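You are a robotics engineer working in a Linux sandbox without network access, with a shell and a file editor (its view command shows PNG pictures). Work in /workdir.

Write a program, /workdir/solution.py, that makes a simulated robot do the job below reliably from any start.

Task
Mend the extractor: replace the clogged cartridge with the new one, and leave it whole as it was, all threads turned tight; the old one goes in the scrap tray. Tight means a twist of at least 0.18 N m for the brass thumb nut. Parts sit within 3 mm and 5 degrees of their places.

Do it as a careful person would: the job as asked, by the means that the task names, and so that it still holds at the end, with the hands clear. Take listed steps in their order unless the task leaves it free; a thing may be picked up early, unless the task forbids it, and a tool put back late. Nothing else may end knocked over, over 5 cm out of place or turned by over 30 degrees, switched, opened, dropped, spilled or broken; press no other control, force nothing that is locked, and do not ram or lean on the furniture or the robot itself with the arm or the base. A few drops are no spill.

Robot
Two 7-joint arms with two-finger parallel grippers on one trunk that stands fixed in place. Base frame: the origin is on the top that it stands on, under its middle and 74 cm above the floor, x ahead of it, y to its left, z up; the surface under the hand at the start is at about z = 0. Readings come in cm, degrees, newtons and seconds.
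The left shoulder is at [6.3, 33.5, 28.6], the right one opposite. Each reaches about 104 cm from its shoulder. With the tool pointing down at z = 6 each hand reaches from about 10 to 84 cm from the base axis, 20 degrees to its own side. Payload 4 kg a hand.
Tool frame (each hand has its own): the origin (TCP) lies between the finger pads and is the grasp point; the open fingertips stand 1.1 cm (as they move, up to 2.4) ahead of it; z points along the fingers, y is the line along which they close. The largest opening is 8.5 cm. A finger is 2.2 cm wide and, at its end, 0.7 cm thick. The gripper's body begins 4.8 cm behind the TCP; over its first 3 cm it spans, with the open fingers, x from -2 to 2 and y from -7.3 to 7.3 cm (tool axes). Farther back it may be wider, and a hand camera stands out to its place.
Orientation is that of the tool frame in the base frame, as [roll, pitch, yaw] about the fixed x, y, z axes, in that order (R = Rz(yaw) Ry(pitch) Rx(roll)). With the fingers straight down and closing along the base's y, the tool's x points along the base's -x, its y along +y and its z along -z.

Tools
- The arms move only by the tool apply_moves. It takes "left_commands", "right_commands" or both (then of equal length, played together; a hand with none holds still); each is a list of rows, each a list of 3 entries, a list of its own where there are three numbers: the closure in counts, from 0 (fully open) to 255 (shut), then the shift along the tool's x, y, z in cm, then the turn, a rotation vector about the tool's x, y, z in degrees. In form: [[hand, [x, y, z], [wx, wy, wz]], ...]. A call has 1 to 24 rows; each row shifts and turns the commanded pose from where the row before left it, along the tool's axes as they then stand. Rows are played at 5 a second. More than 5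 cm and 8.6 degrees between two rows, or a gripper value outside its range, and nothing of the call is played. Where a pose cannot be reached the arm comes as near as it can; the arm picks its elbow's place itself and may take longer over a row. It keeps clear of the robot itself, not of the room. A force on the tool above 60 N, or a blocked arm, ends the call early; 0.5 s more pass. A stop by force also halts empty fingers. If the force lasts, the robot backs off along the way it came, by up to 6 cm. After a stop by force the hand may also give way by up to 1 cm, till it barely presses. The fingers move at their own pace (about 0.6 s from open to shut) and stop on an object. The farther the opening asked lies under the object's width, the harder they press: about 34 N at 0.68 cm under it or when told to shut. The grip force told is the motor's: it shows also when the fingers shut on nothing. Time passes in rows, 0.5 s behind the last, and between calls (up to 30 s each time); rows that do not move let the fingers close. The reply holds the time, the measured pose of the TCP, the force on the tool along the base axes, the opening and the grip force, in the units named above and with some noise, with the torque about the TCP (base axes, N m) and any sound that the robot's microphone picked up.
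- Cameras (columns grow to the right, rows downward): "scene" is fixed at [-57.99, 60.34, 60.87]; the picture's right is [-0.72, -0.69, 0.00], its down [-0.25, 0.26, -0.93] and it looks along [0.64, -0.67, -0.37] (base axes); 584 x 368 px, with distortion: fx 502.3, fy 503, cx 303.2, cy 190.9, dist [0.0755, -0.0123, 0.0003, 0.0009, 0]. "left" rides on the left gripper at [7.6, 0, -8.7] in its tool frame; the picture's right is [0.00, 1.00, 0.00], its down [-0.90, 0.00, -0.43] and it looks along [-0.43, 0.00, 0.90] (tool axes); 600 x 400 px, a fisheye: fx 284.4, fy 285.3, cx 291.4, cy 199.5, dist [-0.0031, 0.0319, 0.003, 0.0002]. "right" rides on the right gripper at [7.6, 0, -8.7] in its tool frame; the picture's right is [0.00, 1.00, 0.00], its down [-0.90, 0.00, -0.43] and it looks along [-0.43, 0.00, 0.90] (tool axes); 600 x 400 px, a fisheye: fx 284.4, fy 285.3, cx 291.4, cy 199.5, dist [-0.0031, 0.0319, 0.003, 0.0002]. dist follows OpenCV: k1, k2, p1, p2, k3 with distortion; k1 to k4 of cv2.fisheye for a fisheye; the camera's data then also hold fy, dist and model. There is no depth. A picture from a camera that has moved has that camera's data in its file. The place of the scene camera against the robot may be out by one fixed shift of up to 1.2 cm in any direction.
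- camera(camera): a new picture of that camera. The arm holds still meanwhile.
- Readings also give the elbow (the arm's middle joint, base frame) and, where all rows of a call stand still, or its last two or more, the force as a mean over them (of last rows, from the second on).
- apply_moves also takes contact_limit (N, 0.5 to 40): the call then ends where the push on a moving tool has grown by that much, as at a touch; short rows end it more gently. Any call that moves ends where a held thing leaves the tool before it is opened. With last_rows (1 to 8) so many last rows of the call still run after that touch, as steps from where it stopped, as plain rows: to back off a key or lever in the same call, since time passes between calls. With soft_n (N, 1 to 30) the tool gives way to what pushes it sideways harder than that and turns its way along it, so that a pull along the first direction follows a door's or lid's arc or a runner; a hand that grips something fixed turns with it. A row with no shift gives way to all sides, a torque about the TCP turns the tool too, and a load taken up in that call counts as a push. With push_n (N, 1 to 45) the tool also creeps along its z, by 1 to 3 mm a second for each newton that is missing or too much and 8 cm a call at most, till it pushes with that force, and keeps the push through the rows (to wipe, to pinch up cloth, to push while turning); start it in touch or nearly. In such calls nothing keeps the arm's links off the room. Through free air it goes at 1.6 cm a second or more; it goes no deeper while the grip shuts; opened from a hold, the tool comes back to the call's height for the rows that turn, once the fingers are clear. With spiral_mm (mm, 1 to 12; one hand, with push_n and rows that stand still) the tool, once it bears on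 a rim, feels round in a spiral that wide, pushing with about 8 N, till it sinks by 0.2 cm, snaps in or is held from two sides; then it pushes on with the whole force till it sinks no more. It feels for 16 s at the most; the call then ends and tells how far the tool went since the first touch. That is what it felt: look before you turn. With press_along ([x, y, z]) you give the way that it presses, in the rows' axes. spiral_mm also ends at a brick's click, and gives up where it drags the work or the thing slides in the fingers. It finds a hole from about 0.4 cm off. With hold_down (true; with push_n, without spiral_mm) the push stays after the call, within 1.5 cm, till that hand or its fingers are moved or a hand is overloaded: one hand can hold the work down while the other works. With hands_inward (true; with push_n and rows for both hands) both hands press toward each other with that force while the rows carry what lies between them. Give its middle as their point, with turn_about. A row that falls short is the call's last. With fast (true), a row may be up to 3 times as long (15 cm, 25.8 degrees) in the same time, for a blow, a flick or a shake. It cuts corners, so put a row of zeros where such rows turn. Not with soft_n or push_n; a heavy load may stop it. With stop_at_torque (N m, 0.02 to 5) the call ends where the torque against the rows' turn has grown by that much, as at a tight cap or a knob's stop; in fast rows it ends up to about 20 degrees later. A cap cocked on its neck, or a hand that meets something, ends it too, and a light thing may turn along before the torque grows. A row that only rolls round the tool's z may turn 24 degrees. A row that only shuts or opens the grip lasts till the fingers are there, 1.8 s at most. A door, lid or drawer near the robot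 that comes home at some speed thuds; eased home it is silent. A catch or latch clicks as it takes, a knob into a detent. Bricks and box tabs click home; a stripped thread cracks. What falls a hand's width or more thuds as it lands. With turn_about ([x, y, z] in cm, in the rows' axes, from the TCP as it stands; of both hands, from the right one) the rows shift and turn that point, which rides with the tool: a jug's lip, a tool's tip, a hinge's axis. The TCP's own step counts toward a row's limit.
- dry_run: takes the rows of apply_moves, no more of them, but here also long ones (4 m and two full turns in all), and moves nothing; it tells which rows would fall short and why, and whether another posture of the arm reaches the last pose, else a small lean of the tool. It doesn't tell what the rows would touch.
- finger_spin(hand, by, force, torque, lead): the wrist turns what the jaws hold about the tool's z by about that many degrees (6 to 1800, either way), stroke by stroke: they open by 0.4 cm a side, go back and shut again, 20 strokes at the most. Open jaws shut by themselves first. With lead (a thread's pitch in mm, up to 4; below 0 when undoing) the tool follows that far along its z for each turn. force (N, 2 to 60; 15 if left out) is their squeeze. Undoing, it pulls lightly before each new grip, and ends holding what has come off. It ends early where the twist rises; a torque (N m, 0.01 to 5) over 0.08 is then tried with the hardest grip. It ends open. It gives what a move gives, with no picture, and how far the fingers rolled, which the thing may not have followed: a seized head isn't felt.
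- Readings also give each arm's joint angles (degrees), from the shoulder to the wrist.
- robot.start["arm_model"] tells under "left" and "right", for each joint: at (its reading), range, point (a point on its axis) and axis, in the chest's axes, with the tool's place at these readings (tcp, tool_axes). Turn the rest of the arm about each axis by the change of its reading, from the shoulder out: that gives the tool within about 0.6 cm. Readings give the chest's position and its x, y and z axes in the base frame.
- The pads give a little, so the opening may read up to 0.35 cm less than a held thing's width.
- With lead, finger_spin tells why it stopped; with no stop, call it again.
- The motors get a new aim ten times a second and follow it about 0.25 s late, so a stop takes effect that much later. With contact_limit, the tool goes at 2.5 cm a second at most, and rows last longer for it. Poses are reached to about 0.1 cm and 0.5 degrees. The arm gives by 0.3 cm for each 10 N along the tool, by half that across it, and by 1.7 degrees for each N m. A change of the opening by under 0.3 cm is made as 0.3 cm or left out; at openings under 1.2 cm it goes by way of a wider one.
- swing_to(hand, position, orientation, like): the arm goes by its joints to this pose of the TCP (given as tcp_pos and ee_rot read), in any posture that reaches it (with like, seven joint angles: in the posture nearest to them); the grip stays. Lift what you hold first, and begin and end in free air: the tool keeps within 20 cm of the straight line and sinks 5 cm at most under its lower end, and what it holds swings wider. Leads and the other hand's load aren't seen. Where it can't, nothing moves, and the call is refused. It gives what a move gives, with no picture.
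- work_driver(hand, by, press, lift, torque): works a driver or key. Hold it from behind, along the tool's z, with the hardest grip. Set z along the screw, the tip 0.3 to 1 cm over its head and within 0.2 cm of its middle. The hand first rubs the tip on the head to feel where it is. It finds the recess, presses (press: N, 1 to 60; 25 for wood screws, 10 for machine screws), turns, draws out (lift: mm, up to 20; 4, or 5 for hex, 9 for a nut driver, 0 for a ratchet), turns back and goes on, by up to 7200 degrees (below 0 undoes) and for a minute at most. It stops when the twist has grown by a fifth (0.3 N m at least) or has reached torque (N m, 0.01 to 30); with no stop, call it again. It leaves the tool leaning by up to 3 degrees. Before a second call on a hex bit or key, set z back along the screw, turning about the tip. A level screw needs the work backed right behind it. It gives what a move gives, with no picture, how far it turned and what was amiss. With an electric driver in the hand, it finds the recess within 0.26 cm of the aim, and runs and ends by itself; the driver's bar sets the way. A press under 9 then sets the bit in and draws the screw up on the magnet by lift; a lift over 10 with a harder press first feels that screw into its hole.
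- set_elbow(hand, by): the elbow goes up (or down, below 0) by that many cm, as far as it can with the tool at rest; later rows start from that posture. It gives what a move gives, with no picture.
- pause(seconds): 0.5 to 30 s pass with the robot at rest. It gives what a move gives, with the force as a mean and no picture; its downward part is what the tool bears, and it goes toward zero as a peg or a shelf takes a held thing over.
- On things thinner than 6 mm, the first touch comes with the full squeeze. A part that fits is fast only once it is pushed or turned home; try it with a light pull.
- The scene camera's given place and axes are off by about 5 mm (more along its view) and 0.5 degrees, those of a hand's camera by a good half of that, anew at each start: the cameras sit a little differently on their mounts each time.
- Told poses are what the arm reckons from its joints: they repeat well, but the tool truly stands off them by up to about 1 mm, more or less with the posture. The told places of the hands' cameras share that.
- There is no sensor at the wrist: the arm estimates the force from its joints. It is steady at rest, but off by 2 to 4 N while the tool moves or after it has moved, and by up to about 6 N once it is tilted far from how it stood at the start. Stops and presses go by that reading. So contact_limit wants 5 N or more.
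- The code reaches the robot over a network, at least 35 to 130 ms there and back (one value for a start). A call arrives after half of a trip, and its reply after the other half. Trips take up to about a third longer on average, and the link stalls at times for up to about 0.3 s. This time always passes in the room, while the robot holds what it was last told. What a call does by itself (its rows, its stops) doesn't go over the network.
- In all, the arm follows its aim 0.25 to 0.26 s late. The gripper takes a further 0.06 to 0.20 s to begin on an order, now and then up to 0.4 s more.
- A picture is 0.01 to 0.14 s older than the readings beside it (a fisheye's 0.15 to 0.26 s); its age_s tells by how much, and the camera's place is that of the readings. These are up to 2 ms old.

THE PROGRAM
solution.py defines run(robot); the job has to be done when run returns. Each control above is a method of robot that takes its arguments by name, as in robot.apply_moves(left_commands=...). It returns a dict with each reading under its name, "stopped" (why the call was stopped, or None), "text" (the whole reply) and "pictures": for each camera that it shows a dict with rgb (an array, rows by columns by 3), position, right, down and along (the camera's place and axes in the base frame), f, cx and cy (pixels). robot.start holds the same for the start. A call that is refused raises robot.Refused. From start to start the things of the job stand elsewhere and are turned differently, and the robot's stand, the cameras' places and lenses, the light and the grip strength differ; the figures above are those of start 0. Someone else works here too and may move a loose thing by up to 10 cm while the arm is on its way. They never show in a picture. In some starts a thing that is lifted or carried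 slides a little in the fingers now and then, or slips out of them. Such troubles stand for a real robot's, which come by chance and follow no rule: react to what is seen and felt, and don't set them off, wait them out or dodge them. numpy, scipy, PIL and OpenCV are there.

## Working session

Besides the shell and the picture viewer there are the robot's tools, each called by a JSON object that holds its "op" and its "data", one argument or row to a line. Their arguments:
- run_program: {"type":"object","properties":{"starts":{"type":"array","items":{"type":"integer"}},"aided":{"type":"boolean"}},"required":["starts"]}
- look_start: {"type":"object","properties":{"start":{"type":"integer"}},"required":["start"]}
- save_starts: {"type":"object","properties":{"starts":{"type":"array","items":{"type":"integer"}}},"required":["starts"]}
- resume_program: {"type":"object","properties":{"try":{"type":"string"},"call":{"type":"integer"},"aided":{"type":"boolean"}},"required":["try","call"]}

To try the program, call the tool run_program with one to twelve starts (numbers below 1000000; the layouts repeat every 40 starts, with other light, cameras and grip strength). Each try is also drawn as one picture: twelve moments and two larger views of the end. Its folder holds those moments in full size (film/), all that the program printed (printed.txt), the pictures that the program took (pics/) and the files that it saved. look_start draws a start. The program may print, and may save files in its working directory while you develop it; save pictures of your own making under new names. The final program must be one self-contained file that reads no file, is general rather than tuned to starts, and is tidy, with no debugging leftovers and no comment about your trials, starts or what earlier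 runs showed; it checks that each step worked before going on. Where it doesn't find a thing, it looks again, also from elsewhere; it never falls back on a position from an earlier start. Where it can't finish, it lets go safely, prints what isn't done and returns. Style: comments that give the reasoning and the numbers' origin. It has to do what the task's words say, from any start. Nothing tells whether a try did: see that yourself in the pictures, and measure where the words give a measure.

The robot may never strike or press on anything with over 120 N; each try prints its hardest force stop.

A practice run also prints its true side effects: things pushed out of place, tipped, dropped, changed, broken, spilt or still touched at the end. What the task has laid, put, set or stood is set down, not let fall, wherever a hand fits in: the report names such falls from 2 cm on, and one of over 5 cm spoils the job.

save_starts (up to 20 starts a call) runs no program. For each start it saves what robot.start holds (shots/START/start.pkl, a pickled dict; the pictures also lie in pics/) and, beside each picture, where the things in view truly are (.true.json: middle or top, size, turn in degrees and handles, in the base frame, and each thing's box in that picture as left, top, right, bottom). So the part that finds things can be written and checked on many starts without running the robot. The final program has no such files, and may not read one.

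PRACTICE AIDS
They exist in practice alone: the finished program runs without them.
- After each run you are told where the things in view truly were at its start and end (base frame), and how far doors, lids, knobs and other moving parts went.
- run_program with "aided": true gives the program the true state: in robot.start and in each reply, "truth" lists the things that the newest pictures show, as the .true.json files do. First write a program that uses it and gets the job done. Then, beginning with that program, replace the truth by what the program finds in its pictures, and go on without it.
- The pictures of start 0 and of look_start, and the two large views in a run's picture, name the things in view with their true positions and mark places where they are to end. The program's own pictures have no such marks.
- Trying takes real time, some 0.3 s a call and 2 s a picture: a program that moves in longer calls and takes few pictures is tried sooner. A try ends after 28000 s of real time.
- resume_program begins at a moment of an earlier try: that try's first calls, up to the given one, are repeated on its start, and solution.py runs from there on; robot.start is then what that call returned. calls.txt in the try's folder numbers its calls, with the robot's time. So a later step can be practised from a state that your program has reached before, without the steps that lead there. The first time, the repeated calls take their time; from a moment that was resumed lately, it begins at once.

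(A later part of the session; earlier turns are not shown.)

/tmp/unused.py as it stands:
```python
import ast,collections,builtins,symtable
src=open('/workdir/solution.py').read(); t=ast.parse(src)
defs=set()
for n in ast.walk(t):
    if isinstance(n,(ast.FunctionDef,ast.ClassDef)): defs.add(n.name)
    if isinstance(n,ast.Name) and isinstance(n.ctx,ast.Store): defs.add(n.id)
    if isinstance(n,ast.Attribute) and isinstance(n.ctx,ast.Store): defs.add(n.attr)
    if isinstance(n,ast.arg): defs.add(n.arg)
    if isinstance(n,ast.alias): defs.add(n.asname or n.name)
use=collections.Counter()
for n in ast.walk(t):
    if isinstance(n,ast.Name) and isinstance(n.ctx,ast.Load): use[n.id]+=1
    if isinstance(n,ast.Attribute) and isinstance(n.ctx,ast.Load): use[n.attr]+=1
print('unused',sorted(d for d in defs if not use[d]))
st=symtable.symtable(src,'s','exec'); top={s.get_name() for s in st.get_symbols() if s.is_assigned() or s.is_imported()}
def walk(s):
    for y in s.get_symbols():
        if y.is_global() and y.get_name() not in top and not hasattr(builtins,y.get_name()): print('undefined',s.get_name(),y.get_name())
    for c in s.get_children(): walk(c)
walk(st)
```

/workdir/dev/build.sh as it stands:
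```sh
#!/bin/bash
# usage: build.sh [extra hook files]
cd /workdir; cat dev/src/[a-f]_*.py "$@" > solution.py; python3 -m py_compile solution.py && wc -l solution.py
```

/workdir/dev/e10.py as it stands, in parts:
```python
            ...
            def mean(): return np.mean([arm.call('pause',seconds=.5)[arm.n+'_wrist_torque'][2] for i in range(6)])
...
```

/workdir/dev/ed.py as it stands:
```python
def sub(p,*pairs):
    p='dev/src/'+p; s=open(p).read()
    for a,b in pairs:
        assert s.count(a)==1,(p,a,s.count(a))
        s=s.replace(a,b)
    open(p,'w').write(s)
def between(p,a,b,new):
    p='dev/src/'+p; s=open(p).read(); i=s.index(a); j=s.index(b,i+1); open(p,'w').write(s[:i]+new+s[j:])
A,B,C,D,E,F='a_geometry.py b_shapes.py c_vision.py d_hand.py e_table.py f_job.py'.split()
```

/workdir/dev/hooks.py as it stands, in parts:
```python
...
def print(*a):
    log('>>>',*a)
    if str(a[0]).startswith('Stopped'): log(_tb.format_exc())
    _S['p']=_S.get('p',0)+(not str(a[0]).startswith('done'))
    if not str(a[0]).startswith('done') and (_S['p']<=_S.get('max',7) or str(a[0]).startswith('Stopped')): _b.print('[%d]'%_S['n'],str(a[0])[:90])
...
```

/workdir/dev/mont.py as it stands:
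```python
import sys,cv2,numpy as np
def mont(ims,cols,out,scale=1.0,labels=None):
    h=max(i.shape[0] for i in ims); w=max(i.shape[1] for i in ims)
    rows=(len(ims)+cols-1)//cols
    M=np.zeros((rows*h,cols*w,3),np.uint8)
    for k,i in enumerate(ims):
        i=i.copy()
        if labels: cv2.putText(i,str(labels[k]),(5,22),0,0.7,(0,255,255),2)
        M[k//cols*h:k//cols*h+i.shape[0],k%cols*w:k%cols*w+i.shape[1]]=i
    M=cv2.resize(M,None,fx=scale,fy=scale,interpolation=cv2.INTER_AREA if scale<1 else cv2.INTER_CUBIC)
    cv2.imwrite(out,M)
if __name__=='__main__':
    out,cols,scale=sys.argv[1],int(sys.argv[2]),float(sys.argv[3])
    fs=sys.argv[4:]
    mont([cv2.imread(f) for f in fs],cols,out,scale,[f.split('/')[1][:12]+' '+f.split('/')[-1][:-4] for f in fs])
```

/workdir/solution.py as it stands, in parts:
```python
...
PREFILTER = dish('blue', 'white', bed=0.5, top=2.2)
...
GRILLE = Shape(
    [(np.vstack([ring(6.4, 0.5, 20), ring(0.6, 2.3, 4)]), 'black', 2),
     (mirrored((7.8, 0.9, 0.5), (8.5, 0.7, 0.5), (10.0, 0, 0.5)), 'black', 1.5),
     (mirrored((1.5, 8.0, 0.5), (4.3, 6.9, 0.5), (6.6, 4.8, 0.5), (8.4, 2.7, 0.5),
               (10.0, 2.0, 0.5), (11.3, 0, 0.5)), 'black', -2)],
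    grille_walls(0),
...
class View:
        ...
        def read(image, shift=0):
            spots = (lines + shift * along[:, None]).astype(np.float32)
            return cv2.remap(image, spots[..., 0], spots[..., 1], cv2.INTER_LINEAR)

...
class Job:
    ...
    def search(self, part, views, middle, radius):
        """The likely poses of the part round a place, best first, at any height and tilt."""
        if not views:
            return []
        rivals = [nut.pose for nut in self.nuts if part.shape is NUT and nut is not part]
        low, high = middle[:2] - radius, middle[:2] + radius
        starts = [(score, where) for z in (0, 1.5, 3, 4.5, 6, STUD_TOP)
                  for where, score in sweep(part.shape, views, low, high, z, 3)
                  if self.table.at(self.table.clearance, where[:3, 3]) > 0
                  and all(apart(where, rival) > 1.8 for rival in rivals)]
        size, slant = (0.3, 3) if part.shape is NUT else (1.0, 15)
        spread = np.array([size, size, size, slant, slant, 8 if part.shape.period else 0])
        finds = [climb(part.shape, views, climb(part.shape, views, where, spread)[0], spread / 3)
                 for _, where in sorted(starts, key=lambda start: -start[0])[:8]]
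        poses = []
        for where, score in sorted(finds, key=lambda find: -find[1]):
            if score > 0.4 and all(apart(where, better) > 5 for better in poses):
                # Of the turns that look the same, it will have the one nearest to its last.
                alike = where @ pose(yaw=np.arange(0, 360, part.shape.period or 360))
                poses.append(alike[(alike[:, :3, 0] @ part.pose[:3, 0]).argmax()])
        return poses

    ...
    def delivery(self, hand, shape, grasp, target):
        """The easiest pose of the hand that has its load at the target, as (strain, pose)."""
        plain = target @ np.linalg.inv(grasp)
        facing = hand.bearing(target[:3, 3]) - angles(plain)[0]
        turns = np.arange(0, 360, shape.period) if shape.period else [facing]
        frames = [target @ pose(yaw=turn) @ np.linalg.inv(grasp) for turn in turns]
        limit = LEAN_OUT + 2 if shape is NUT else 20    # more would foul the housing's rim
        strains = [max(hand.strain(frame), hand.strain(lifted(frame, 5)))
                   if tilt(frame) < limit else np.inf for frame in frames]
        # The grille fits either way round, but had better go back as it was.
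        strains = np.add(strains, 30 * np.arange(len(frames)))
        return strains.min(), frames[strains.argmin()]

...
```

View /tmp/m.png

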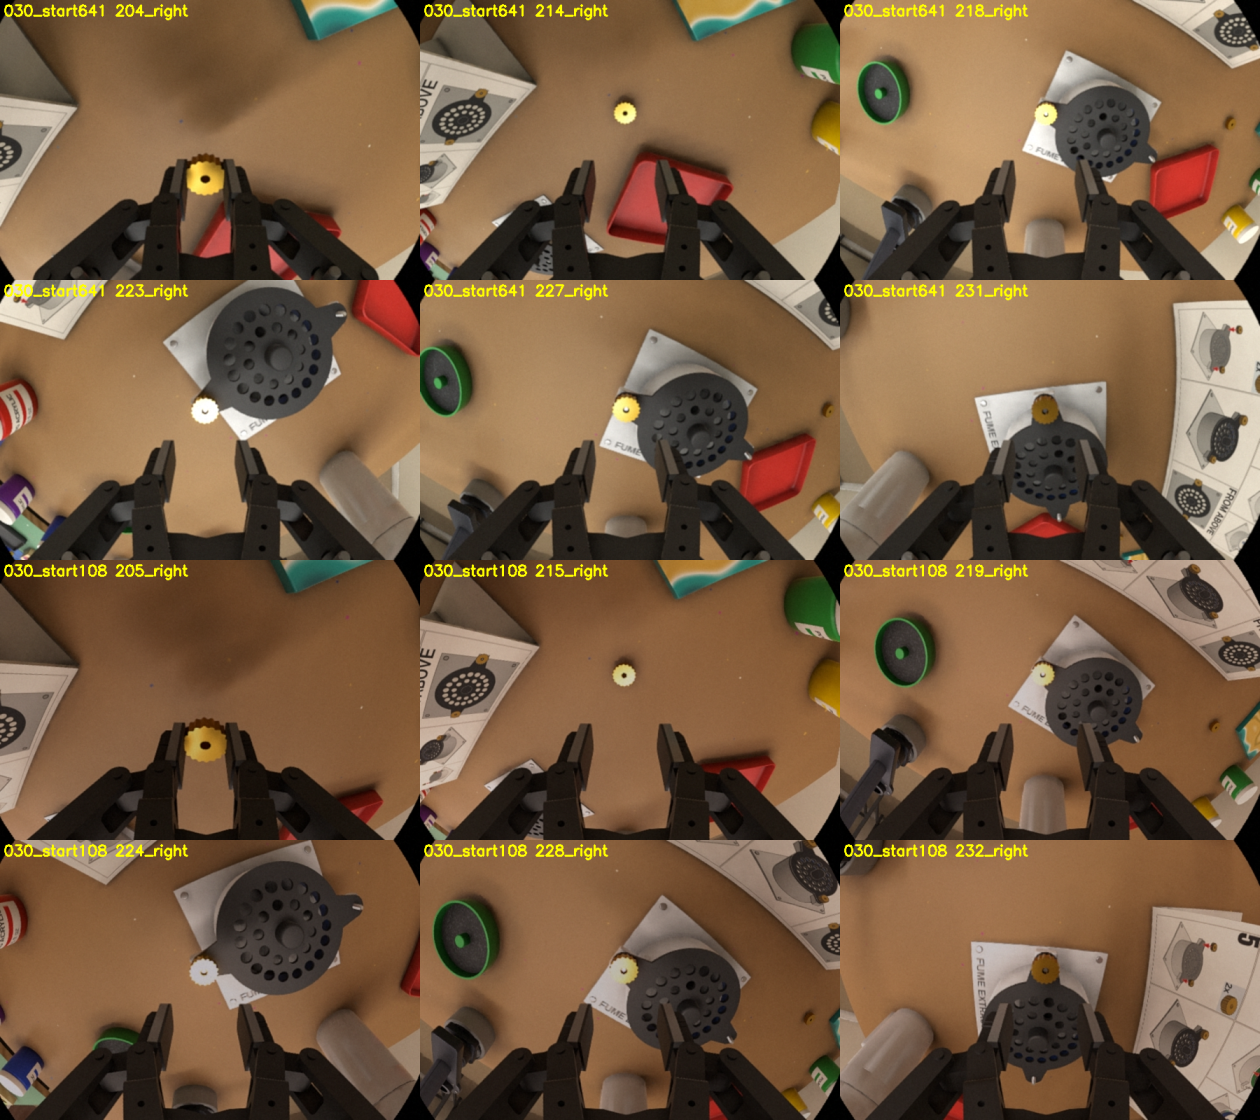

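```bash
cd /workdir && cat > /tmp/e.py <<'EOF'
exec(open('dev/ed.py').read())
sub(F,
("""        turns = np.arange(0, 360, shape.period) if shape.period else [facing]
""","""        # Round parts fit at any turn and the grille either way round, but what came out
        # had better go back as it was.
        turns = {GRILLE: [0, 180], PREFILTER: [0, facing]}.get(shape, [facing])
"""),
("""        # The grille fits either way round, but had better go back as it was.
""",""),
("""np.arange(0, 360, part.shape.period or 360)""","""np.arange(0, 360, part.shape.period or 2)"""))
EOF
python3 /tmp/e.py && bash dev/build.sh && python3 /tmp/unused.py && grep -n -A16 "def delivery" solution.py; python3 -c "print([s%40 for s in [20007,21020,22023,23024,24026,25027,26029,27030,28031,29032,30033,31034]])"
```

```text
1812 solution.py
unused ['_', '__init__', 'run']
1374:    def delivery(self, hand, shape, grasp, target):
1375-        """The easiest pose of the hand that has its load at the target, as (strain, pose)."""
1376-        plain = target @ np.linalg.inv(grasp)
1377-        facing = hand.bearing(target[:3, 3]) - angles(plain)[0]
1378-        # Round parts fit at any turn and the grille either way round, but what came out
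1379-        # had better go back as it was.
1380-        turns = {GRILLE: [0, 180], PREFILTER: [0, facing]}.get(shape, [facing])
1381-        frames = [target @ pose(yaw=turn) @ np.linalg.inv(grasp) for turn in turns]
1382-        limit = LEAN_OUT + 2 if shape is NUT else 20    # more would foul the housing's rim
1383-        strains = [max(hand.strain(frame), hand.strain(lifted(frame, 5)))
1384-                   if tilt(frame) < limit else np.inf for frame in frames]
1385-        strains = np.add(strains, 30 * np.arange(len(frames)))
1386-        return strains.min(), frames[strains.argmin()]
1387-
1388-    def turning(self, hand, nut):
1389-        """The lean at which the hand best turns a nut on its stud, as (strain, lean)."""
1390-        seat = self.seat(nut)
[7, 20, 23, 24, 26, 27, 29, 30, 31, 32, 33, 34]
```

{"op": "run_program", "data": {
  "starts": [20007,21020,22023,23024,24026,25027,26029,27030,28031,29032,30033,31034],
  "aided": false
}}

```text
start 20007: the program ran to its end; ended at 1614 s after 941 calls; force stops 0; side effects: none; picture: runs/031_start20007/film.png
truly, at the start (base frame, cm): new cartridge middle [33.8, -6.8, 1.5], turned -3.0 degrees; blue prefilter middle [10.0, 15.0, 4.5], turned 90.0 degrees; black grille middle [10.0, 15.0, 6.9], turned 90.0 degrees; brass thumb nut middle [10.0, 5.8, 7.0], turned 90.0 degrees; brass thumb nut middle [10.0, 24.2, 7.0], turned 90.0 degrees; scrap tray top [16.5, 56.4, 0.4], turned 99.0 degrees; scrap tray middle [16.5, 56.4, 1.5], turned 99.0 degrees
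truly, at the end (base frame, cm): blue prefilter middle [10.0, 15.0, 4.5], turned 90.0 degrees; black grille middle [10.0, 15.0, 6.9], turned 90.0 degrees; brass thumb nut middle [10.0, 5.8, 6.9], turned 66.0 degrees; brass thumb nut middle [10.0, 24.2, 6.9], turned 5.0 degrees; clogged cartridge middle [16.6, 56.5, 1.9], turned -127.0 degrees; scrap tray top [16.5, 56.4, 0.4], turned 99.0 degrees; blue paint jar middle [16.0, -47.0, 5.1], turned 78.0 degrees; scrap tray middle [16.5, 56.4, 1.5], turned 99.0 degrees
done: find the things
done: put the first nut on the table
done: put the second nut on the table
done: put the grille on the table
done: put the prefilter on the table
done: put the old cartridge in the scrap tray
done: put the new cartridge in its place
done: put the prefilter in its place
done: put the grille in its place
the first nut bears a twist of 0.39 N m
done: put the first nut in its place
the second nut bears a twist of 0.35 N m
done: put the second nut in its place
done: see that the old cartridge is still in the tray

start 21020: the program ran to its end; ended at 1533 s after 934 calls; force stops 0; side effects: none; picture: runs/031_start21020/film.png
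truly, at the start (base frame, cm): new cartridge middle [23.0, 63.5, 1.5], turned -85.0 degrees; blue prefilter middle [35.0, 20.0, 4.5], turned -90.0 degrees; black grille middle [35.0, 20.0, 6.9], turned -90.0 degrees; brass thumb nut middle [35.0, 29.2, 7.0], turned -90.0 degrees; brass thumb nut middle [35.0, 10.8, 7.0], turned -90.0 degrees; scrap tray top [21.8, -17.8, 0.4], turned -115.0 degrees; red paint jar middle [55.0, 56.0, 5.1], turned -74.0 degrees; purple paint jar middle [45.0, 81.0, 5.1], turned -100.0 degrees; blue paint jar middle [29.0, 82.0, 5.1], turned -102.0 degrees; leaflet middle [65.9, 24.2, 13.3], turned -83.0 degrees; scrap tray middle [21.8, -17.8, 1.5], turned -115.0 degrees; orange paint jar middle [73.0, 53.0, 5.1], turned -110.0 degrees
truly, at the end (base frame, cm): blue prefilter middle [35.0, 19.9, 4.5], turned -90.0 degrees; black grille middle [35.0, 20.0, 6.9], turned -90.0 degrees; brass thumb nut middle [35.0, 29.2, 6.9], turned -132.0 degrees; brass thumb nut middle [35.0, 10.8, 6.9], turned -14.0 degrees; clogged cartridge middle [22.0, -17.8, 1.9], turned -139.0 degrees; scrap tray top [21.8, -17.8, 0.4], turned -115.0 degrees; yellow paint jar middle [28.0, -42.0, 5.1], turned -85.0 degrees; green paint jar middle [43.0, -40.0, 5.1], turned -79.0 degrees; leaflet middle [65.9, 24.2, 13.3], turned -83.0 degrees; red paint jar middle [55.0, 56.0, 5.1], turned -74.0 degrees
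done: find the things
searching for the first nut
done: put the first nut on the table
done: put the second nut on the table
done: put the grille on the table
done: put the prefilter on the table
done: put the old cartridge in the scrap tray
done: put the new cartridge in its place
done: put the prefilter in its place
done: put the grille in its place
the first nut bears a twist of 0.54 N m
done: put the first nut in its place
the second nut bears a twist of 0.61 N m
done: put the second nut in its place
done: see that the old cartridge is still in the tray

start 22023: the program ran to its end; ended at 1670 s after 958 calls; force stops 0; side effects: none; picture: runs/031_start22023/film.png
truly, at the start (base frame, cm): new cartridge middle [24.9, 38.2, 1.5], turned 139.0 degrees; blue prefilter middle [25.0, 10.0, 4.5], turned -90.0 degrees; black grille middle [25.0, 10.0, 6.9], turned -90.0 degrees; brass thumb nut middle [25.0, 19.2, 7.0], turned -90.0 degrees; brass thumb nut middle [25.0, 0.8, 7.0], turned -90.0 degrees; scrap tray top [25.1, -27.1, 0.4], turned -104.0 degrees; leaflet middle [52.2, 7.0, 13.3], turned -89.0 degrees; red paint jar middle [45.0, 46.0, 5.1], turned -74.0 degrees; orange paint jar middle [63.0, 43.0, 5.1], turned -110.0 degrees; dried pour middle [58.0, 65.0, 0.9], turned -95.0 degrees; purple paint jar middle [35.0, 71.0, 5.1], turned -100.0 degrees; scrap tray middle [25.1, -27.1, 1.5], turned -104.0 degrees
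truly, at the end (base frame, cm): blue prefilter middle [25.0, 10.0, 4.5], turned -90.0 degrees; black grille middle [25.0, 10.0, 6.9], turned -90.0 degrees; brass thumb nut middle [25.0, 19.2, 6.9], turned -168.0 degrees; brass thumb nut middle [25.0, 0.8, 6.9], turned -135.0 degrees; clogged cartridge middle [25.2, -27.1, 1.9], turned -112.0 degrees; scrap tray top [25.1, -27.1, 0.4], turned -104.0 degrees; yellow paint jar middle [18.0, -52.0, 5.1], turned -85.0 degrees; green paint jar middle [33.0, -50.0, 5.1], turned -79.0 degrees; red paint jar middle [45.0, 46.0, 5.1], turned -74.0 degrees; leaflet middle [52.2, 7.0, 13.3], turned -89.0 degrees; scrap tray middle [25.1, -27.1, 1.5], turned -104.0 degrees; orange paint jar middle [63.0, 43.0, 5.1], turned -110.0 degrees
done: find the things
done: put the first nut on the table
done: put the second nut on the table
done: put the grille on the table
done: put the prefilter on the table
done: put the old cartridge in the scrap tray
done: put the new cartridge in its place
done: put the prefilter in its place
done: put the grille in its place
the first nut bears a twist of 0.38 N m
done: put the first nut in its place
the second nut bears a twist of 0.38 N m
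done: put the second nut in its place
done: see that the old cartridge is still in the tray

start 23024: the program ran to its end; ended at 1601 s after 948 calls; force stops 0; side effects: none; picture: runs/031_start23024/film.png
truly, at the start (base frame, cm): new cartridge middle [21.5, 2.4, 1.5], turned 141.0 degrees; blue prefilter middle [35.0, -30.0, 4.5], turned -90.0 degrees; black grille middle [35.0, -30.0, 6.9], turned -90.0 degrees; brass thumb nut middle [35.0, -20.8, 7.0], turned -90.0 degrees; brass thumb nut middle [35.0, -39.2, 7.0], turned -90.0 degrees; scrap tray top [22.3, -64.2, 0.4], turned -57.0 degrees; red paint jar middle [55.0, 6.0, 5.1], turned -74.0 degrees; leaflet middle [60.9, -29.1, 13.3], turned -82.0 degrees; scrap tray middle [22.3, -64.2, 1.5], turned -57.0 degrees; orange paint jar middle [73.0, 3.0, 5.1], turned -110.0 degrees
truly, at the end (base frame, cm): new cartridge middle [35.0, -30.0, 1.9], turned 80.0 degrees; blue prefilter middle [35.1, -30.0, 4.5], turned -90.0 degrees; black grille middle [35.1, -30.0, 6.9], turned -90.0 degrees; brass thumb nut middle [35.0, -20.8, 6.9], turned -46.0 degrees; brass thumb nut middle [35.0, -39.2, 6.9], turned -165.0 degrees; clogged cartridge middle [22.3, -64.3, 1.9], turned -159.0 degrees; scrap tray top [22.3, -64.2, 0.4], turned -57.0 degrees; blue paint jar middle [29.0, 32.0, 5.1], turned -102.0 degrees; purple paint jar middle [45.0, 31.0, 5.1], turned -100.0 degrees; leaflet middle [60.9, -29.1, 13.3], turned -82.0 degrees
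done: find the things
done: put the first nut on the table
done: put the second nut on the table
done: put the grille on the table
done: put the prefilter on the table
done: put the old cartridge in the scrap tray
done: put the new cartridge in its place
done: put the prefilter in its place
done: put the grille in its place
the first nut bears a twist of 0.36 N m
done: put the first nut in its place
the second nut bears a twist of 0.37 N m
done: put the second nut in its place
done: see that the old cartridge is still in the tray

start 24026: the program ran to its end; ended at 1572 s after 954 calls; force stops 0; side effects: none; picture: runs/031_start24026/film.png
truly, at the start (base frame, cm): new cartridge middle [14.8, -8.2, 1.5], turned 46.0 degrees; blue prefilter middle [25.0, -30.0, 4.5], turned -90.0 degrees; black grille middle [25.0, -30.0, 6.9], turned -90.0 degrees; brass thumb nut middle [25.0, -20.8, 7.0], turned -90.0 degrees; brass thumb nut middle [25.0, -39.2, 7.0], turned -90.0 degrees; scrap tray top [10.5, -60.3, 0.4], turned -129.0 degrees; red paint jar middle [45.0, 6.0, 5.1], turned -74.0 degrees; orange paint jar middle [63.0, 3.0, 5.1], turned -110.0 degrees; leaflet middle [55.0, -25.4, 13.3], turned -89.0 degrees; blue paint jar middle [63.0, -61.0, 5.1], turned -106.0 degrees; scrap tray middle [10.5, -60.3, 1.5], turned -129.0 degrees
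truly, at the end (base frame, cm): blue prefilter middle [25.0, -30.0, 4.5], turned -86.0 degrees; black grille middle [25.0, -30.1, 6.9], turned -90.0 degrees; brass thumb nut middle [25.0, -20.8, 6.9], turned -82.0 degrees; brass thumb nut middle [25.0, -39.2, 6.9], turned -165.0 degrees; clogged cartridge middle [10.6, -60.5, 1.9], turned -179.0 degrees; scrap tray top [10.5, -60.3, 0.4], turned -129.0 degrees; purple paint jar middle [35.0, 31.0, 5.1], turned -100.0 degrees; blue paint jar middle [19.0, 32.0, 5.1], turned -102.0 degrees; leaflet middle [55.0, -25.4, 13.3], turned -89.0 degrees; red paint jar middle [45.0, 6.0, 5.1], turned -74.0 degrees; dried pour middle [58.0, 25.0, 0.9], turned -95.0 degrees
done: find the things
done: put the first nut on the table
done: put the second nut on the table
done: put the grille on the table
done: put the prefilter on the table
done: put the old cartridge in the scrap tray
done: put the new cartridge in its place
done: put the prefilter in its place
done: put the grille in its place
the first nut bears a twist of 0.30 N m
done: put the first nut in its place
the second nut bears a twist of 0.32 N m
done: put the second nut in its place
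done: see that the old cartridge is still in the tray

start 25027: the program ran to its end; ended at 1462 s after 893 calls; force stops 0; side effects: none; picture: runs/031_start25027/film.png
truly, at the start (base frame, cm): new cartridge middle [29.3, 8.0, 1.5], turned 56.0 degrees; blue prefilter middle [35.0, -30.0, 4.5], turned -90.0 degrees; black grille middle [35.0, -30.0, 6.9], turned -90.0 degrees; brass thumb nut middle [35.0, -20.8, 7.0], turned -90.0 degrees; brass thumb nut middle [35.0, -39.2, 7.0], turned -90.0 degrees; scrap tray top [20.3, -63.6, 0.4], turned -118.0 degrees; leaflet middle [62.9, -26.5, 13.3], turned -80.0 degrees; red paint jar middle [55.0, 6.0, 5.1], turned -74.0 degrees; scrap tray middle [20.3, -63.6, 1.5], turned -118.0 degrees; blue paint jar middle [73.0, -61.0, 5.1], turned -106.0 degrees; orange paint jar middle [73.0, 3.0, 5.1], turned -110.0 degrees
truly, at the end (base frame, cm): new cartridge middle [35.0, -30.1, 1.9], turned 2.0 degrees; blue prefilter middle [35.0, -30.0, 4.5], turned -90.0 degrees; black grille middle [35.0, -30.1, 6.9], turned -90.0 degrees; brass thumb nut middle [35.0, -20.8, 6.9], turned -169.0 degrees; brass thumb nut middle [35.0, -39.2, 6.9], turned -131.0 degrees; clogged cartridge middle [20.3, -63.5, 1.9], turned -161.0 degrees; scrap tray top [20.3, -63.6, 0.4], turned -118.0 degrees; blue paint jar middle [29.0, 32.0, 5.1], turned -102.0 degrees; purple paint jar middle [45.0, 31.0, 5.1], turned -100.0 degrees; leaflet middle [62.9, -26.5, 13.3], turned -80.0 degrees
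done: find the things
done: put the first nut on the table
done: put the second nut on the table
done: put the grille on the table
done: put the prefilter on the table
done: put the old cartridge in the scrap tray
done: put the new cartridge in its place
done: put the prefilter in its place
done: put the grille in its place
the first nut bears a twist of 0.32 N m
done: put the first nut in its place
the second nut bears a twist of 0.41 N m
done: put the second nut in its place
done: see that the old cartridge is still in the tray

start 26029: the program ran to its end; ended at 1525 s after 935 calls; force stops 0; side effects: none; picture: runs/031_start26029/film.png
truly, at the start (base frame, cm): new cartridge middle [21.8, 13.2, 1.5], turned 30.0 degrees; blue prefilter middle [30.0, -25.0, 4.5], turned -90.0 degrees; black grille middle [30.0, -25.0, 6.9], turned -90.0 degrees; brass thumb nut middle [30.0, -15.8, 7.0], turned -90.0 degrees; brass thumb nut middle [30.0, -34.2, 7.0], turned -90.0 degrees; scrap tray top [22.3, -52.8, 0.4], turned -118.0 degrees; leaflet middle [50.0, -23.2, 13.3], turned -91.0 degrees; scrap tray middle [22.3, -52.8, 1.5], turned -118.0 degrees; red paint jar middle [50.0, 11.0, 5.1], turned -74.0 degrees; orange paint jar middle [68.0, 8.0, 5.1], turned -110.0 degrees; blue paint jar middle [68.0, -56.0, 5.1], turned -106.0 degrees
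truly, at the end (base frame, cm): new cartridge middle [30.1, -25.0, 1.9], turned -22.0 degrees; blue prefilter middle [30.1, -25.0, 4.5], turned -90.0 degrees; black grille middle [30.0, -25.0, 6.9], turned -90.0 degrees; brass thumb nut middle [30.0, -15.8, 6.9], turned -156.0 degrees; brass thumb nut middle [30.0, -34.2, 6.9], turned -163.0 degrees; clogged cartridge middle [22.3, -52.9, 1.9], turned -159.0 degrees; scrap tray top [22.3, -52.8, 0.4], turned -118.0 degrees; blue paint jar middle [24.0, 37.0, 5.1], turned -102.0 degrees; purple paint jar middle [40.0, 36.0, 5.1], turned -100.0 degrees; leaflet middle [50.0, -23.2, 13.3], turned -91.0 degrees; scrap tray middle [22.3, -52.8, 1.5], turned -118.0 degrees
done: find the things
done: put the first nut on the table
done: put the second nut on the table
done: put the grille on the table
done: put the prefilter on the table
done: put the old cartridge in the scrap tray
done: put the new cartridge in its place
done: put the prefilter in its place
the grille is no longer where it was
searching for the grille
done: put the grille in its place
the first nut bears a twist of 0.39 N m
done: put the first nut in its place
the second nut bears a twist of 0.34 N m
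done: put the second nut in its place
done: see that the old cartridge is still in the tray

start 27030: the program ran to its end; ended at 1573 s after 943 calls; force stops 0; side effects: none; picture: runs/031_start27030/film.png
truly, at the start (base frame, cm): new cartridge middle [17.0, -12.5, 1.5], turned -66.0 degrees; blue prefilter middle [35.0, -30.0, 4.5], turned -90.0 degrees; black grille middle [35.0, -30.0, 6.9], turned -90.0 degrees; brass thumb nut middle [35.0, -20.8, 7.0], turned -90.0 degrees; brass thumb nut middle [35.0, -39.2, 7.0], turned -90.0 degrees; scrap tray top [29.0, -56.7, 0.4], turned -114.0 degrees; red paint jar middle [55.0, 6.0, 5.1], turned -74.0 degrees; leaflet middle [57.5, -30.2, 13.3], turned -82.0 degrees; scrap tray middle [29.0, -56.7, 1.5], turned -114.0 degrees; orange paint jar middle [73.0, 3.0, 5.1], turned -110.0 degrees
truly, at the end (base frame, cm): blue prefilter middle [35.0, -30.1, 4.5], turned -91.0 degrees; black grille middle [35.1, -29.9, 6.9], turned -90.0 degrees; brass thumb nut middle [35.0, -20.8, 6.9], turned -143.0 degrees; brass thumb nut middle [35.0, -39.2, 6.9], turned 165.0 degrees; clogged cartridge middle [29.0, -56.8, 1.9], turned -141.0 degrees; scrap tray top [29.0, -56.7, 0.4], turned -114.0 degrees; blue paint jar middle [29.0, 32.0, 5.1], turned -102.0 degrees; purple paint jar middle [45.0, 31.0, 5.1], turned -100.0 degrees; leaflet middle [57.5, -30.2, 13.3], turned -82.0 degrees; scrap tray middle [29.0, -56.7, 1.5], turned -114.0 degrees
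done: find the things
done: put the first nut on the table
done: put the second nut on the table
done: put the grille on the table
done: put the prefilter on the table
done: put the old cartridge in the scrap tray
done: put the new cartridge in its place
done: put the prefilter in its place
done: put the grille in its place
the first nut bears a twist of 0.46 N m
done: put the first nut in its place
the second nut bears a twist of 0.48 N m
done: put the second nut in its place
done: see that the old cartridge is still in the tray

start 28031: the program ran to its end; ended at 1616 s after 992 calls; force stops 0; side effects: none; picture: runs/031_start28031/film.png
truly, at the start (base frame, cm): new cartridge middle [19.3, 11.6, 1.5], turned 90.0 degrees; blue prefilter middle [30.0, -25.0, 4.5], turned -90.0 degrees; black grille middle [30.0, -25.0, 6.9], turned -90.0 degrees; brass thumb nut middle [30.0, -15.8, 7.0], turned -90.0 degrees; brass thumb nut middle [30.0, -34.2, 7.0], turned -90.0 degrees; scrap tray top [27.9, -58.4, 0.4], turned -81.0 degrees; scrap tray middle [27.9, -58.4, 1.5], turned -81.0 degrees; blue paint jar middle [68.0, -56.0, 5.1], turned -106.0 degrees; leaflet middle [62.8, -21.1, 13.3], turned -88.0 degrees; red paint jar middle [50.0, 11.0, 5.1], turned -74.0 degrees; orange paint jar middle [68.0, 8.0, 5.1], turned -110.0 degrees; dried pour middle [59.0, -77.0, 0.9], turned -93.0 degrees; green paint jar middle [38.0, -85.0, 5.1], turned -79.0 degrees
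truly, at the end (base frame, cm): blue prefilter middle [30.0, -25.0, 4.5], turned -94.0 degrees; black grille middle [30.0, -25.0, 6.9], turned -90.0 degrees; brass thumb nut middle [30.0, -15.8, 6.9], turned -122.0 degrees; brass thumb nut middle [30.0, -34.2, 6.9], turned -160.0 degrees; clogged cartridge middle [28.0, -58.4, 1.9], turned -162.0 degrees; scrap tray top [27.9, -58.4, 0.4], turned -81.0 degrees; blue paint jar middle [24.0, 37.0, 5.1], turned -102.0 degrees; purple paint jar middle [40.0, 36.0, 5.1], turned -100.0 degrees; leaflet middle [62.8, -21.1, 13.3], turned -88.0 degrees; scrap tray middle [27.9, -58.4, 1.5], turned -81.0 degrees
done: find the things
done: put the first nut on the table
done: put the second nut on the table
done: put the grille on the table
done: put the prefilter on the table
the old cartridge slipped out of the fingers
searching for the old cartridge
the old cartridge is no longer where it was
searching for the old cartridge
done: put the old cartridge in the scrap tray
done: put the new cartridge in its place
done: put the prefilter in its place
done: put the grille in its place
the first nut bears a twist of 0.27 N m
done: put the first nut in its place
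the second nut bears a twist of 0.28 N m
done: put the second nut in its place
done: see that the old cartridge is still in the tray

start 29032: the program ran to its end; ended at 1553 s after 917 calls; force stops 0; side effects: none; picture: runs/031_start29032/film.png
truly, at the start (base frame, cm): new cartridge middle [22.6, 1.5, 1.5], turned -89.0 degrees; blue prefilter middle [30.0, -25.0, 4.5], turned -90.0 degrees; black grille middle [30.0, -25.0, 6.9], turned -90.0 degrees; brass thumb nut middle [30.0, -15.8, 7.0], turned -90.0 degrees; brass thumb nut middle [30.0, -34.2, 7.0], turned -90.0 degrees; scrap tray top [19.8, -61.5, 0.4], turned -104.0 degrees; red paint jar middle [50.0, 11.0, 5.1], turned -74.0 degrees; orange paint jar middle [68.0, 8.0, 5.1], turned -110.0 degrees; leaflet middle [58.5, -22.0, 13.3], turned -83.0 degrees; blue paint jar middle [68.0, -56.0, 5.1], turned -106.0 degrees; dried pour middle [63.0, 30.0, 0.9], turned -95.0 degrees; scrap tray middle [19.8, -61.5, 1.5], turned -104.0 degrees
truly, at the end (base frame, cm): blue prefilter middle [30.0, -25.1, 4.5], turned -90.0 degrees; black grille middle [30.0, -25.0, 6.9], turned -90.0 degrees; brass thumb nut middle [30.0, -15.8, 6.9], turned -158.0 degrees; brass thumb nut middle [30.0, -34.2, 6.9], turned -153.0 degrees; clogged cartridge middle [19.9, -61.6, 1.9], turned -173.0 degrees; scrap tray top [19.8, -61.5, 0.4], turned -104.0 degrees; purple paint jar middle [40.0, 36.0, 5.1], turned -100.0 degrees; blue paint jar middle [24.0, 37.0, 5.1], turned -102.0 degrees; leaflet middle [58.5, -22.0, 13.3], turned -83.0 degrees; red paint jar middle [50.0, 11.0, 5.1], turned -74.0 degrees
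done: find the things
done: put the first nut on the table
done: put the second nut on the table
done: put the grille on the table
done: put the prefilter on the table
done: put the old cartridge in the scrap tray
done: put the new cartridge in its place
done: put the prefilter in its place
done: put the grille in its place
the first nut bears a twist of 0.39 N m
done: put the first nut in its place
the second nut bears a twist of 0.38 N m
done: put the second nut in its place
done: see that the old cartridge is still in the tray

start 30033: the program ran to its end; ended at 1549 s after 939 calls; force stops 0; side effects: none; picture: runs/031_start30033/film.png
truly, at the start (base frame, cm): new cartridge middle [13.1, -7.3, 1.5], turned -91.0 degrees; blue prefilter middle [35.0, -30.0, 4.5], turned -90.0 degrees; black grille middle [35.0, -30.0, 6.9], turned -90.0 degrees; brass thumb nut middle [35.0, -20.8, 7.0], turned -90.0 degrees; brass thumb nut middle [35.0, -39.2, 7.0], turned -90.0 degrees; scrap tray top [38.1, -61.6, 0.4], turned -87.0 degrees; scrap tray middle [38.1, -61.6, 1.5], turned -87.0 degrees; leaflet middle [61.3, -27.6, 13.3], turned -111.0 degrees; blue paint jar middle [73.0, -61.0, 5.1], turned -106.0 degrees; red paint jar middle [55.0, 6.0, 5.1], turned -74.0 degrees; orange paint jar middle [73.0, 3.0, 5.1], turned -110.0 degrees
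truly, at the end (base frame, cm): new cartridge middle [35.0, -30.0, 1.9], turned -160.0 degrees; blue prefilter middle [35.0, -30.0, 4.5], turned -90.0 degrees; black grille middle [35.1, -30.0, 6.9], turned -90.0 degrees; brass thumb nut middle [35.0, -20.8, 6.9], turned -167.0 degrees; brass thumb nut middle [35.0, -39.2, 6.9], turned -158.0 degrees; clogged cartridge middle [38.2, -61.6, 1.9], turned -138.0 degrees; scrap tray top [38.1, -61.6, 0.4], turned -87.0 degrees; blue paint jar middle [29.0, 32.0, 5.1], turned -102.0 degrees; purple paint jar middle [45.0, 31.0, 5.1], turned -100.0 degrees; leaflet middle [61.3, -27.6, 13.3], turned -111.0 degrees
done: find the things
done: put the first nut on the table
done: put the second nut on the table
done: put the grille on the table
done: put the prefilter on the table
done: put the old cartridge in the scrap tray
done: put the new cartridge in its place
done: put the prefilter in its place
the grille is no longer where it was
searching for the grille
done: put the grille in its place
the first nut bears a twist of 0.36 N m
done: put the first nut in its place
the second nut bears a twist of 0.30 N m
done: put the second nut in its place
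done: see that the old cartridge is still in the tray

start 31034: the program ran to its end; ended at 1454 s after 901 calls; force stops 0; side effects: none; picture: runs/031_start31034/film.png
truly, at the start (base frame, cm): new cartridge middle [20.8, 13.3, 1.5], turned 48.0 degrees; blue prefilter middle [35.0, -30.0, 4.5], turned -90.0 degrees; black grille middle [35.0, -30.0, 6.9], turned -90.0 degrees; brass thumb nut middle [35.0, -20.8, 7.0], turned -90.0 degrees; brass thumb nut middle [35.0, -39.2, 7.0], turned -90.0 degrees; scrap tray top [22.2, -68.8, 0.4], turned -88.0 degrees; red paint jar middle [55.0, 6.0, 5.1], turned -74.0 degrees; leaflet middle [60.0, -28.9, 13.3], turned -72.0 degrees; blue paint jar middle [73.0, -61.0, 5.1], turned -106.0 degrees; scrap tray middle [22.2, -68.8, 1.5], turned -88.0 degrees; green paint jar middle [43.0, -90.0, 5.1], turned -79.0 degrees; orange paint jar middle [73.0, 3.0, 5.1], turned -110.0 degrees; dried pour middle [64.0, -82.0, 0.9], turned -93.0 degrees
truly, at the end (base frame, cm): new cartridge middle [35.0, -30.0, 1.9], turned -19.0 degrees; blue prefilter middle [35.0, -30.0, 4.5], turned -90.0 degrees; black grille middle [35.0, -30.1, 6.9], turned -90.0 degrees; brass thumb nut middle [35.0, -20.8, 6.9], turned -174.0 degrees; brass thumb nut middle [35.0, -39.2, 6.9], turned -165.0 degrees; clogged cartridge middle [22.2, -68.9, 1.9], turned -161.0 degrees; scrap tray top [22.2, -68.8, 0.4], turned -88.0 degrees; blue paint jar middle [29.0, 32.0, 5.1], turned -102.0 degrees; purple paint jar middle [45.0, 31.0, 5.1], turned -100.0 degrees; leaflet middle [60.0, -28.9, 13.3], turned -72.0 degrees
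done: find the things
done: put the first nut on the table
done: put the second nut on the table
done: put the grille on the table
done: put the prefilter on the table
done: put the old cartridge in the scrap tray
done: put the new cartridge in its place
done: put the prefilter in its place
done: put the grille in its place
the first nut bears a twist of 0.44 N m
done: put the first nut in its place
the second nut bears a twist of 0.43 N m
done: put the second nut in its place
done: see that the old cartridge is still in the tray
```

```bash
cd /workdir && cat > /tmp/tw2.py <<'EOF'
import glob,re,numpy as np
np.set_printoptions(precision=2,suppress=True,linewidth=220)
res=[]
for f in sorted(glob.glob('runs/02[89]_start*/log.txt')):
    L=open(f).read().split('\n')
    for i,l in enumerate(L):
        if l.startswith('   = twist') and float(l.split()[-1])>0:
            j=i
            while not L[j].startswith('# twist_borne'): j-=1
            rows=[(int(m[1]),int(m[2]),float(m[3]),float(m[4]),float(m[5])) for x in L[j:i] for m in [re.search(r' n(\d+) c(\d+) .* Mz (\S+) w (\S+) (\S+)',x)] if m]
            a=np.array(rows); g=a[a[:,1]>=200][1:]; o=a[-17:]
            res.append((float(l.split()[-1]),f.split('/')[1],g,o))
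res.sort(key=lambda r:r[0])
for t,n,g,o in res[:4]:
    print(n,'est %.2f'%t,'grip N',g[-1,4]); print('  grip',g[:,2]); print('  width',g[:,3]); print('  open',o[:,2])
A=np.array([(t,g[:,2].mean()-o[:,2].mean(),np.sort(g[:,2])[-3:].mean()-np.sort(o[:,2])[-3:].mean(),np.sort(o[:,2])[-3:].mean()-o[:,2].mean(),o[:,2].std(),g[-1,4]) for t,n,g,o in res])
print(len(A),'cols: est, mean-mean, top-top, bias(open), std open, grip'); print('mean',A.mean(0)); print('min',A.min(0)); print(A[:10])
EOF
python3 /tmp/tw2.py; python3 dev/endchk.py /tmp/end.png runs/031_start*; cp solution.py /tmp/solution_031.py; ls runs/031_start28031/pics/*.png | xargs -n1 basename | sed 's/.png//' | sort -n | awk -F_ '$1>400&&$1<560' | tr '\n' ' '
```

```text
029_start4 est 0.26 grip N 25.4
  grip [ 0.11  0.18  0.27 -0.09 -0.4  -0.2   0.3   0.28  0.18  0.16  0.18  0.12  0.03 -0.04 -0.14  0.28  0.26]
  width [2.62 2.62 2.62 2.58 2.55 2.47 2.47 2.55 2.58 2.62 2.62 2.62 2.58 2.55 2.47 2.47 2.55]
  open [-0.13 -0.04 -0.07 -0.04 -0.01 -0.1  -0.03  0.1   0.03 -0.09 -0.02  0.11  0.19  0.15  0.18  0.08  0.07]
029_start4 est 0.27 grip N 24.4
  grip [ 0.32  0.27  0.19  0.21  0.07 -0.08  0.37  0.31  0.23  0.18  0.06  0.1   0.2   0.24  0.01  0.28  0.45]
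  width [2.62 2.62 2.62 2.62 2.55 2.51 2.47 2.51 2.58 2.62 2.62 2.62 2.62 2.58 2.51 2.43 2.51]
  open [0.16 0.13 0.11 0.08 0.02 0.01 0.12 0.19 0.16 0.19 0.07 0.12 0.11 0.1  0.11 0.1  0.1 ]
028_start31 est 0.28 grip N 23.0
  grip [ 0.23  0.26  0.26  0.05 -0.02 -0.02 -0.04  0.36  0.16  0.28  0.11  0.19  0.02 -0.04 -0.12 -0.1   0.43]
  width [2.6  2.65 2.65 2.65 2.6  2.55 2.47 2.47 2.55 2.6  2.65 2.65 2.65 2.6  2.55 2.47 2.47]
  open [ 0.12  0.05  0.18  0.08  0.12  0.01  0.06 -0.04  0.    0.04  0.03  0.09  0.15  0.14  0.13  0.04  0.07]
028_start14 est 0.31 grip N 20.2
  grip [ 0.15  0.25  0.21 -0.08  0.11  0.31  0.43  0.21  0.35  0.18 -0.03  0.19  0.04  0.03  0.12  0.37  0.27]
  width [2.62 2.62 2.62 2.56 2.53 2.5  2.53 2.59 2.62 2.62 2.62 2.62 2.59 2.53 2.43 2.53 2.56]
  open [ 0.01  0.05  0.17  0.24  0.05  0.14  0.03  0.03  0.02 -0.04  0.08  0.01  0.13  0.07  0.12  0.03  0.16]
46 cols: est, mean-mean, top-top, bias(open), std open, grip
mean [ 0.44  0.2   0.34  0.1   0.07 31.18]
min [ 0.26  0.04  0.11  0.05  0.04 20.1 ]
[[ 0.26  0.06  0.11  0.15  0.1  25.4 ]
 [ 0.27  0.09  0.2   0.07  0.05 24.4 ]
 [ 0.28  0.04  0.2   0.08  0.06 23.  ]
 [ 0.31  0.11  0.19  0.11  0.07 20.2 ]
 [ 0.34  0.12  0.19  0.15  0.09 21.5 ]
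 [ 0.34  0.13  0.21  0.13  0.07 22.6 ]
 [ 0.35  0.15  0.29  0.06  0.05 27.3 ]
 [ 0.36  0.1   0.28  0.08  0.06 25.7 ]
 [ 0.36  0.15  0.32  0.05  0.04 22.  ]
 [ 0.36  0.14  0.25  0.12  0.08 20.1 ]]
403_right 413_right 417_right 421_right 425_right 438_right 442_right 446_right 450_right 454_right 458_right 462_right 472_left 476_left 480_left 484_left 489_left 497_right 501_right 505_right 509_right 514_right 518_right 522_right 526_right 534_right 538_right 549_right 554_right 
```

```bash
cd /workdir && cat >> /tmp/tw2.py <<'EOF'
print('--- phase locked: readings where the width begins to rise')
out=[]
for t,n,g,o in res:
    w=g[:,3]; lo=w.min(); 
    rise=[k for k in range(1,len(w)) if (w[k]>w[k-1]+0.01 and w[k]<lo+0.11 and w[max(0,k-2):k].min()<lo+0.06)]
    L=open(f'runs/{n}/log.txt').read()
    F={c:np.median([float(m[2]) for m in re.finditer(r' c%d .* w (2\.\d+) (\S+)'%c,L) if float(m[1])>2.4]) for c in (200,255)}
    if rise: out.append((t,g[rise,2].mean()-o[:,2].mean(),len(rise),F[200],F[255],w.max(),n))
for r in sorted(out,key=lambda r:r[3])[:14]+sorted(out,key=lambda r:r[3])[-6:]: print('est %.2f locked %.2f n%d  F200 %.0f F255 %.0f wmax %.2f %s'%r)
a=np.array([r[:5] for r in out]); print('mean est %.2f locked %.2f'%tuple(a[:,:2].mean(0)), 'fit locked/F',(a[:,1]/a[:,3]).mean(),(a[:,1]/a[:,3]).std(), 'est/F',(a[:,0]/a[:,3]).mean(),(a[:,0]/a[:,3]).std())
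EOF
python3 /tmp/tw2.py | sed -n '/phase locked/,$p'
```

```text
--- phase locked: readings where the width begins to rise
est 0.31 locked 0.29 n1  F200 18 F255 30 wmax 2.62 028_start14
est 0.36 locked 0.42 n1  F200 18 F255 30 wmax 2.62 028_start14
est 0.34 locked 0.32 n2  F200 22 F255 37 wmax 2.64 029_start1
est 0.40 locked 0.44 n2  F200 22 F255 37 wmax 2.64 029_start1
est 0.36 locked 0.36 n2  F200 23 F255 39 wmax 2.64 028_start18
est 0.41 locked 0.35 n1  F200 23 F255 39 wmax 2.64 028_start18
est 0.37 locked 0.29 n2  F200 23 F255 34 wmax 2.64 029_start28
est 0.45 locked 0.43 n1  F200 23 F255 34 wmax 2.64 029_start28
est 0.34 locked 0.26 n2  F200 25 F255 39 wmax 2.65 029_start17
est 0.36 locked 0.30 n2  F200 25 F255 39 wmax 2.65 029_start17
est 0.28 locked 0.09 n1  F200 25 F255 42 wmax 2.65 028_start31
est 0.37 locked 0.37 n2  F200 25 F255 42 wmax 2.65 028_start31
est 0.26 locked 0.25 n2  F200 25 F255 42 wmax 2.62 029_start4
est 0.27 locked 0.27 n2  F200 25 F255 42 wmax 2.62 029_start4
est 0.55 locked 0.41 n2  F200 37 F255 38 wmax 2.64 029_start2
est 0.62 locked 0.69 n1  F200 37 F255 38 wmax 2.65 028_start23
est 0.47 locked 0.49 n1  F200 44 F255 45 wmax 2.63 028_start21
est 0.62 locked 0.67 n1  F200 44 F255 45 wmax 2.63 028_start21
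est 0.57 locked 0.66 n1  F200 44 F255 45 wmax 2.63 029_start21
est 0.63 locked 0.57 n1  F200 44 F255 45 wmax 2.63 029_start21
mean est 0.45 locked 0.42 fit locked/F 0.01404322293258351 0.0033893064753758215 est/F 0.014982097747881517 0.0023251886521257767
```

```bash
cd /workdir && python3 dev/mont.py /tmp/m.png 4 0.5 runs/031_start28031/pics/{458_right,462_right,472_left,476_left,480_left,484_left,489_left,497_right,501_right,505_right,509_right,514_right,518_right,522_right,526_right,549_right}.png
```

```text
(no output)
```

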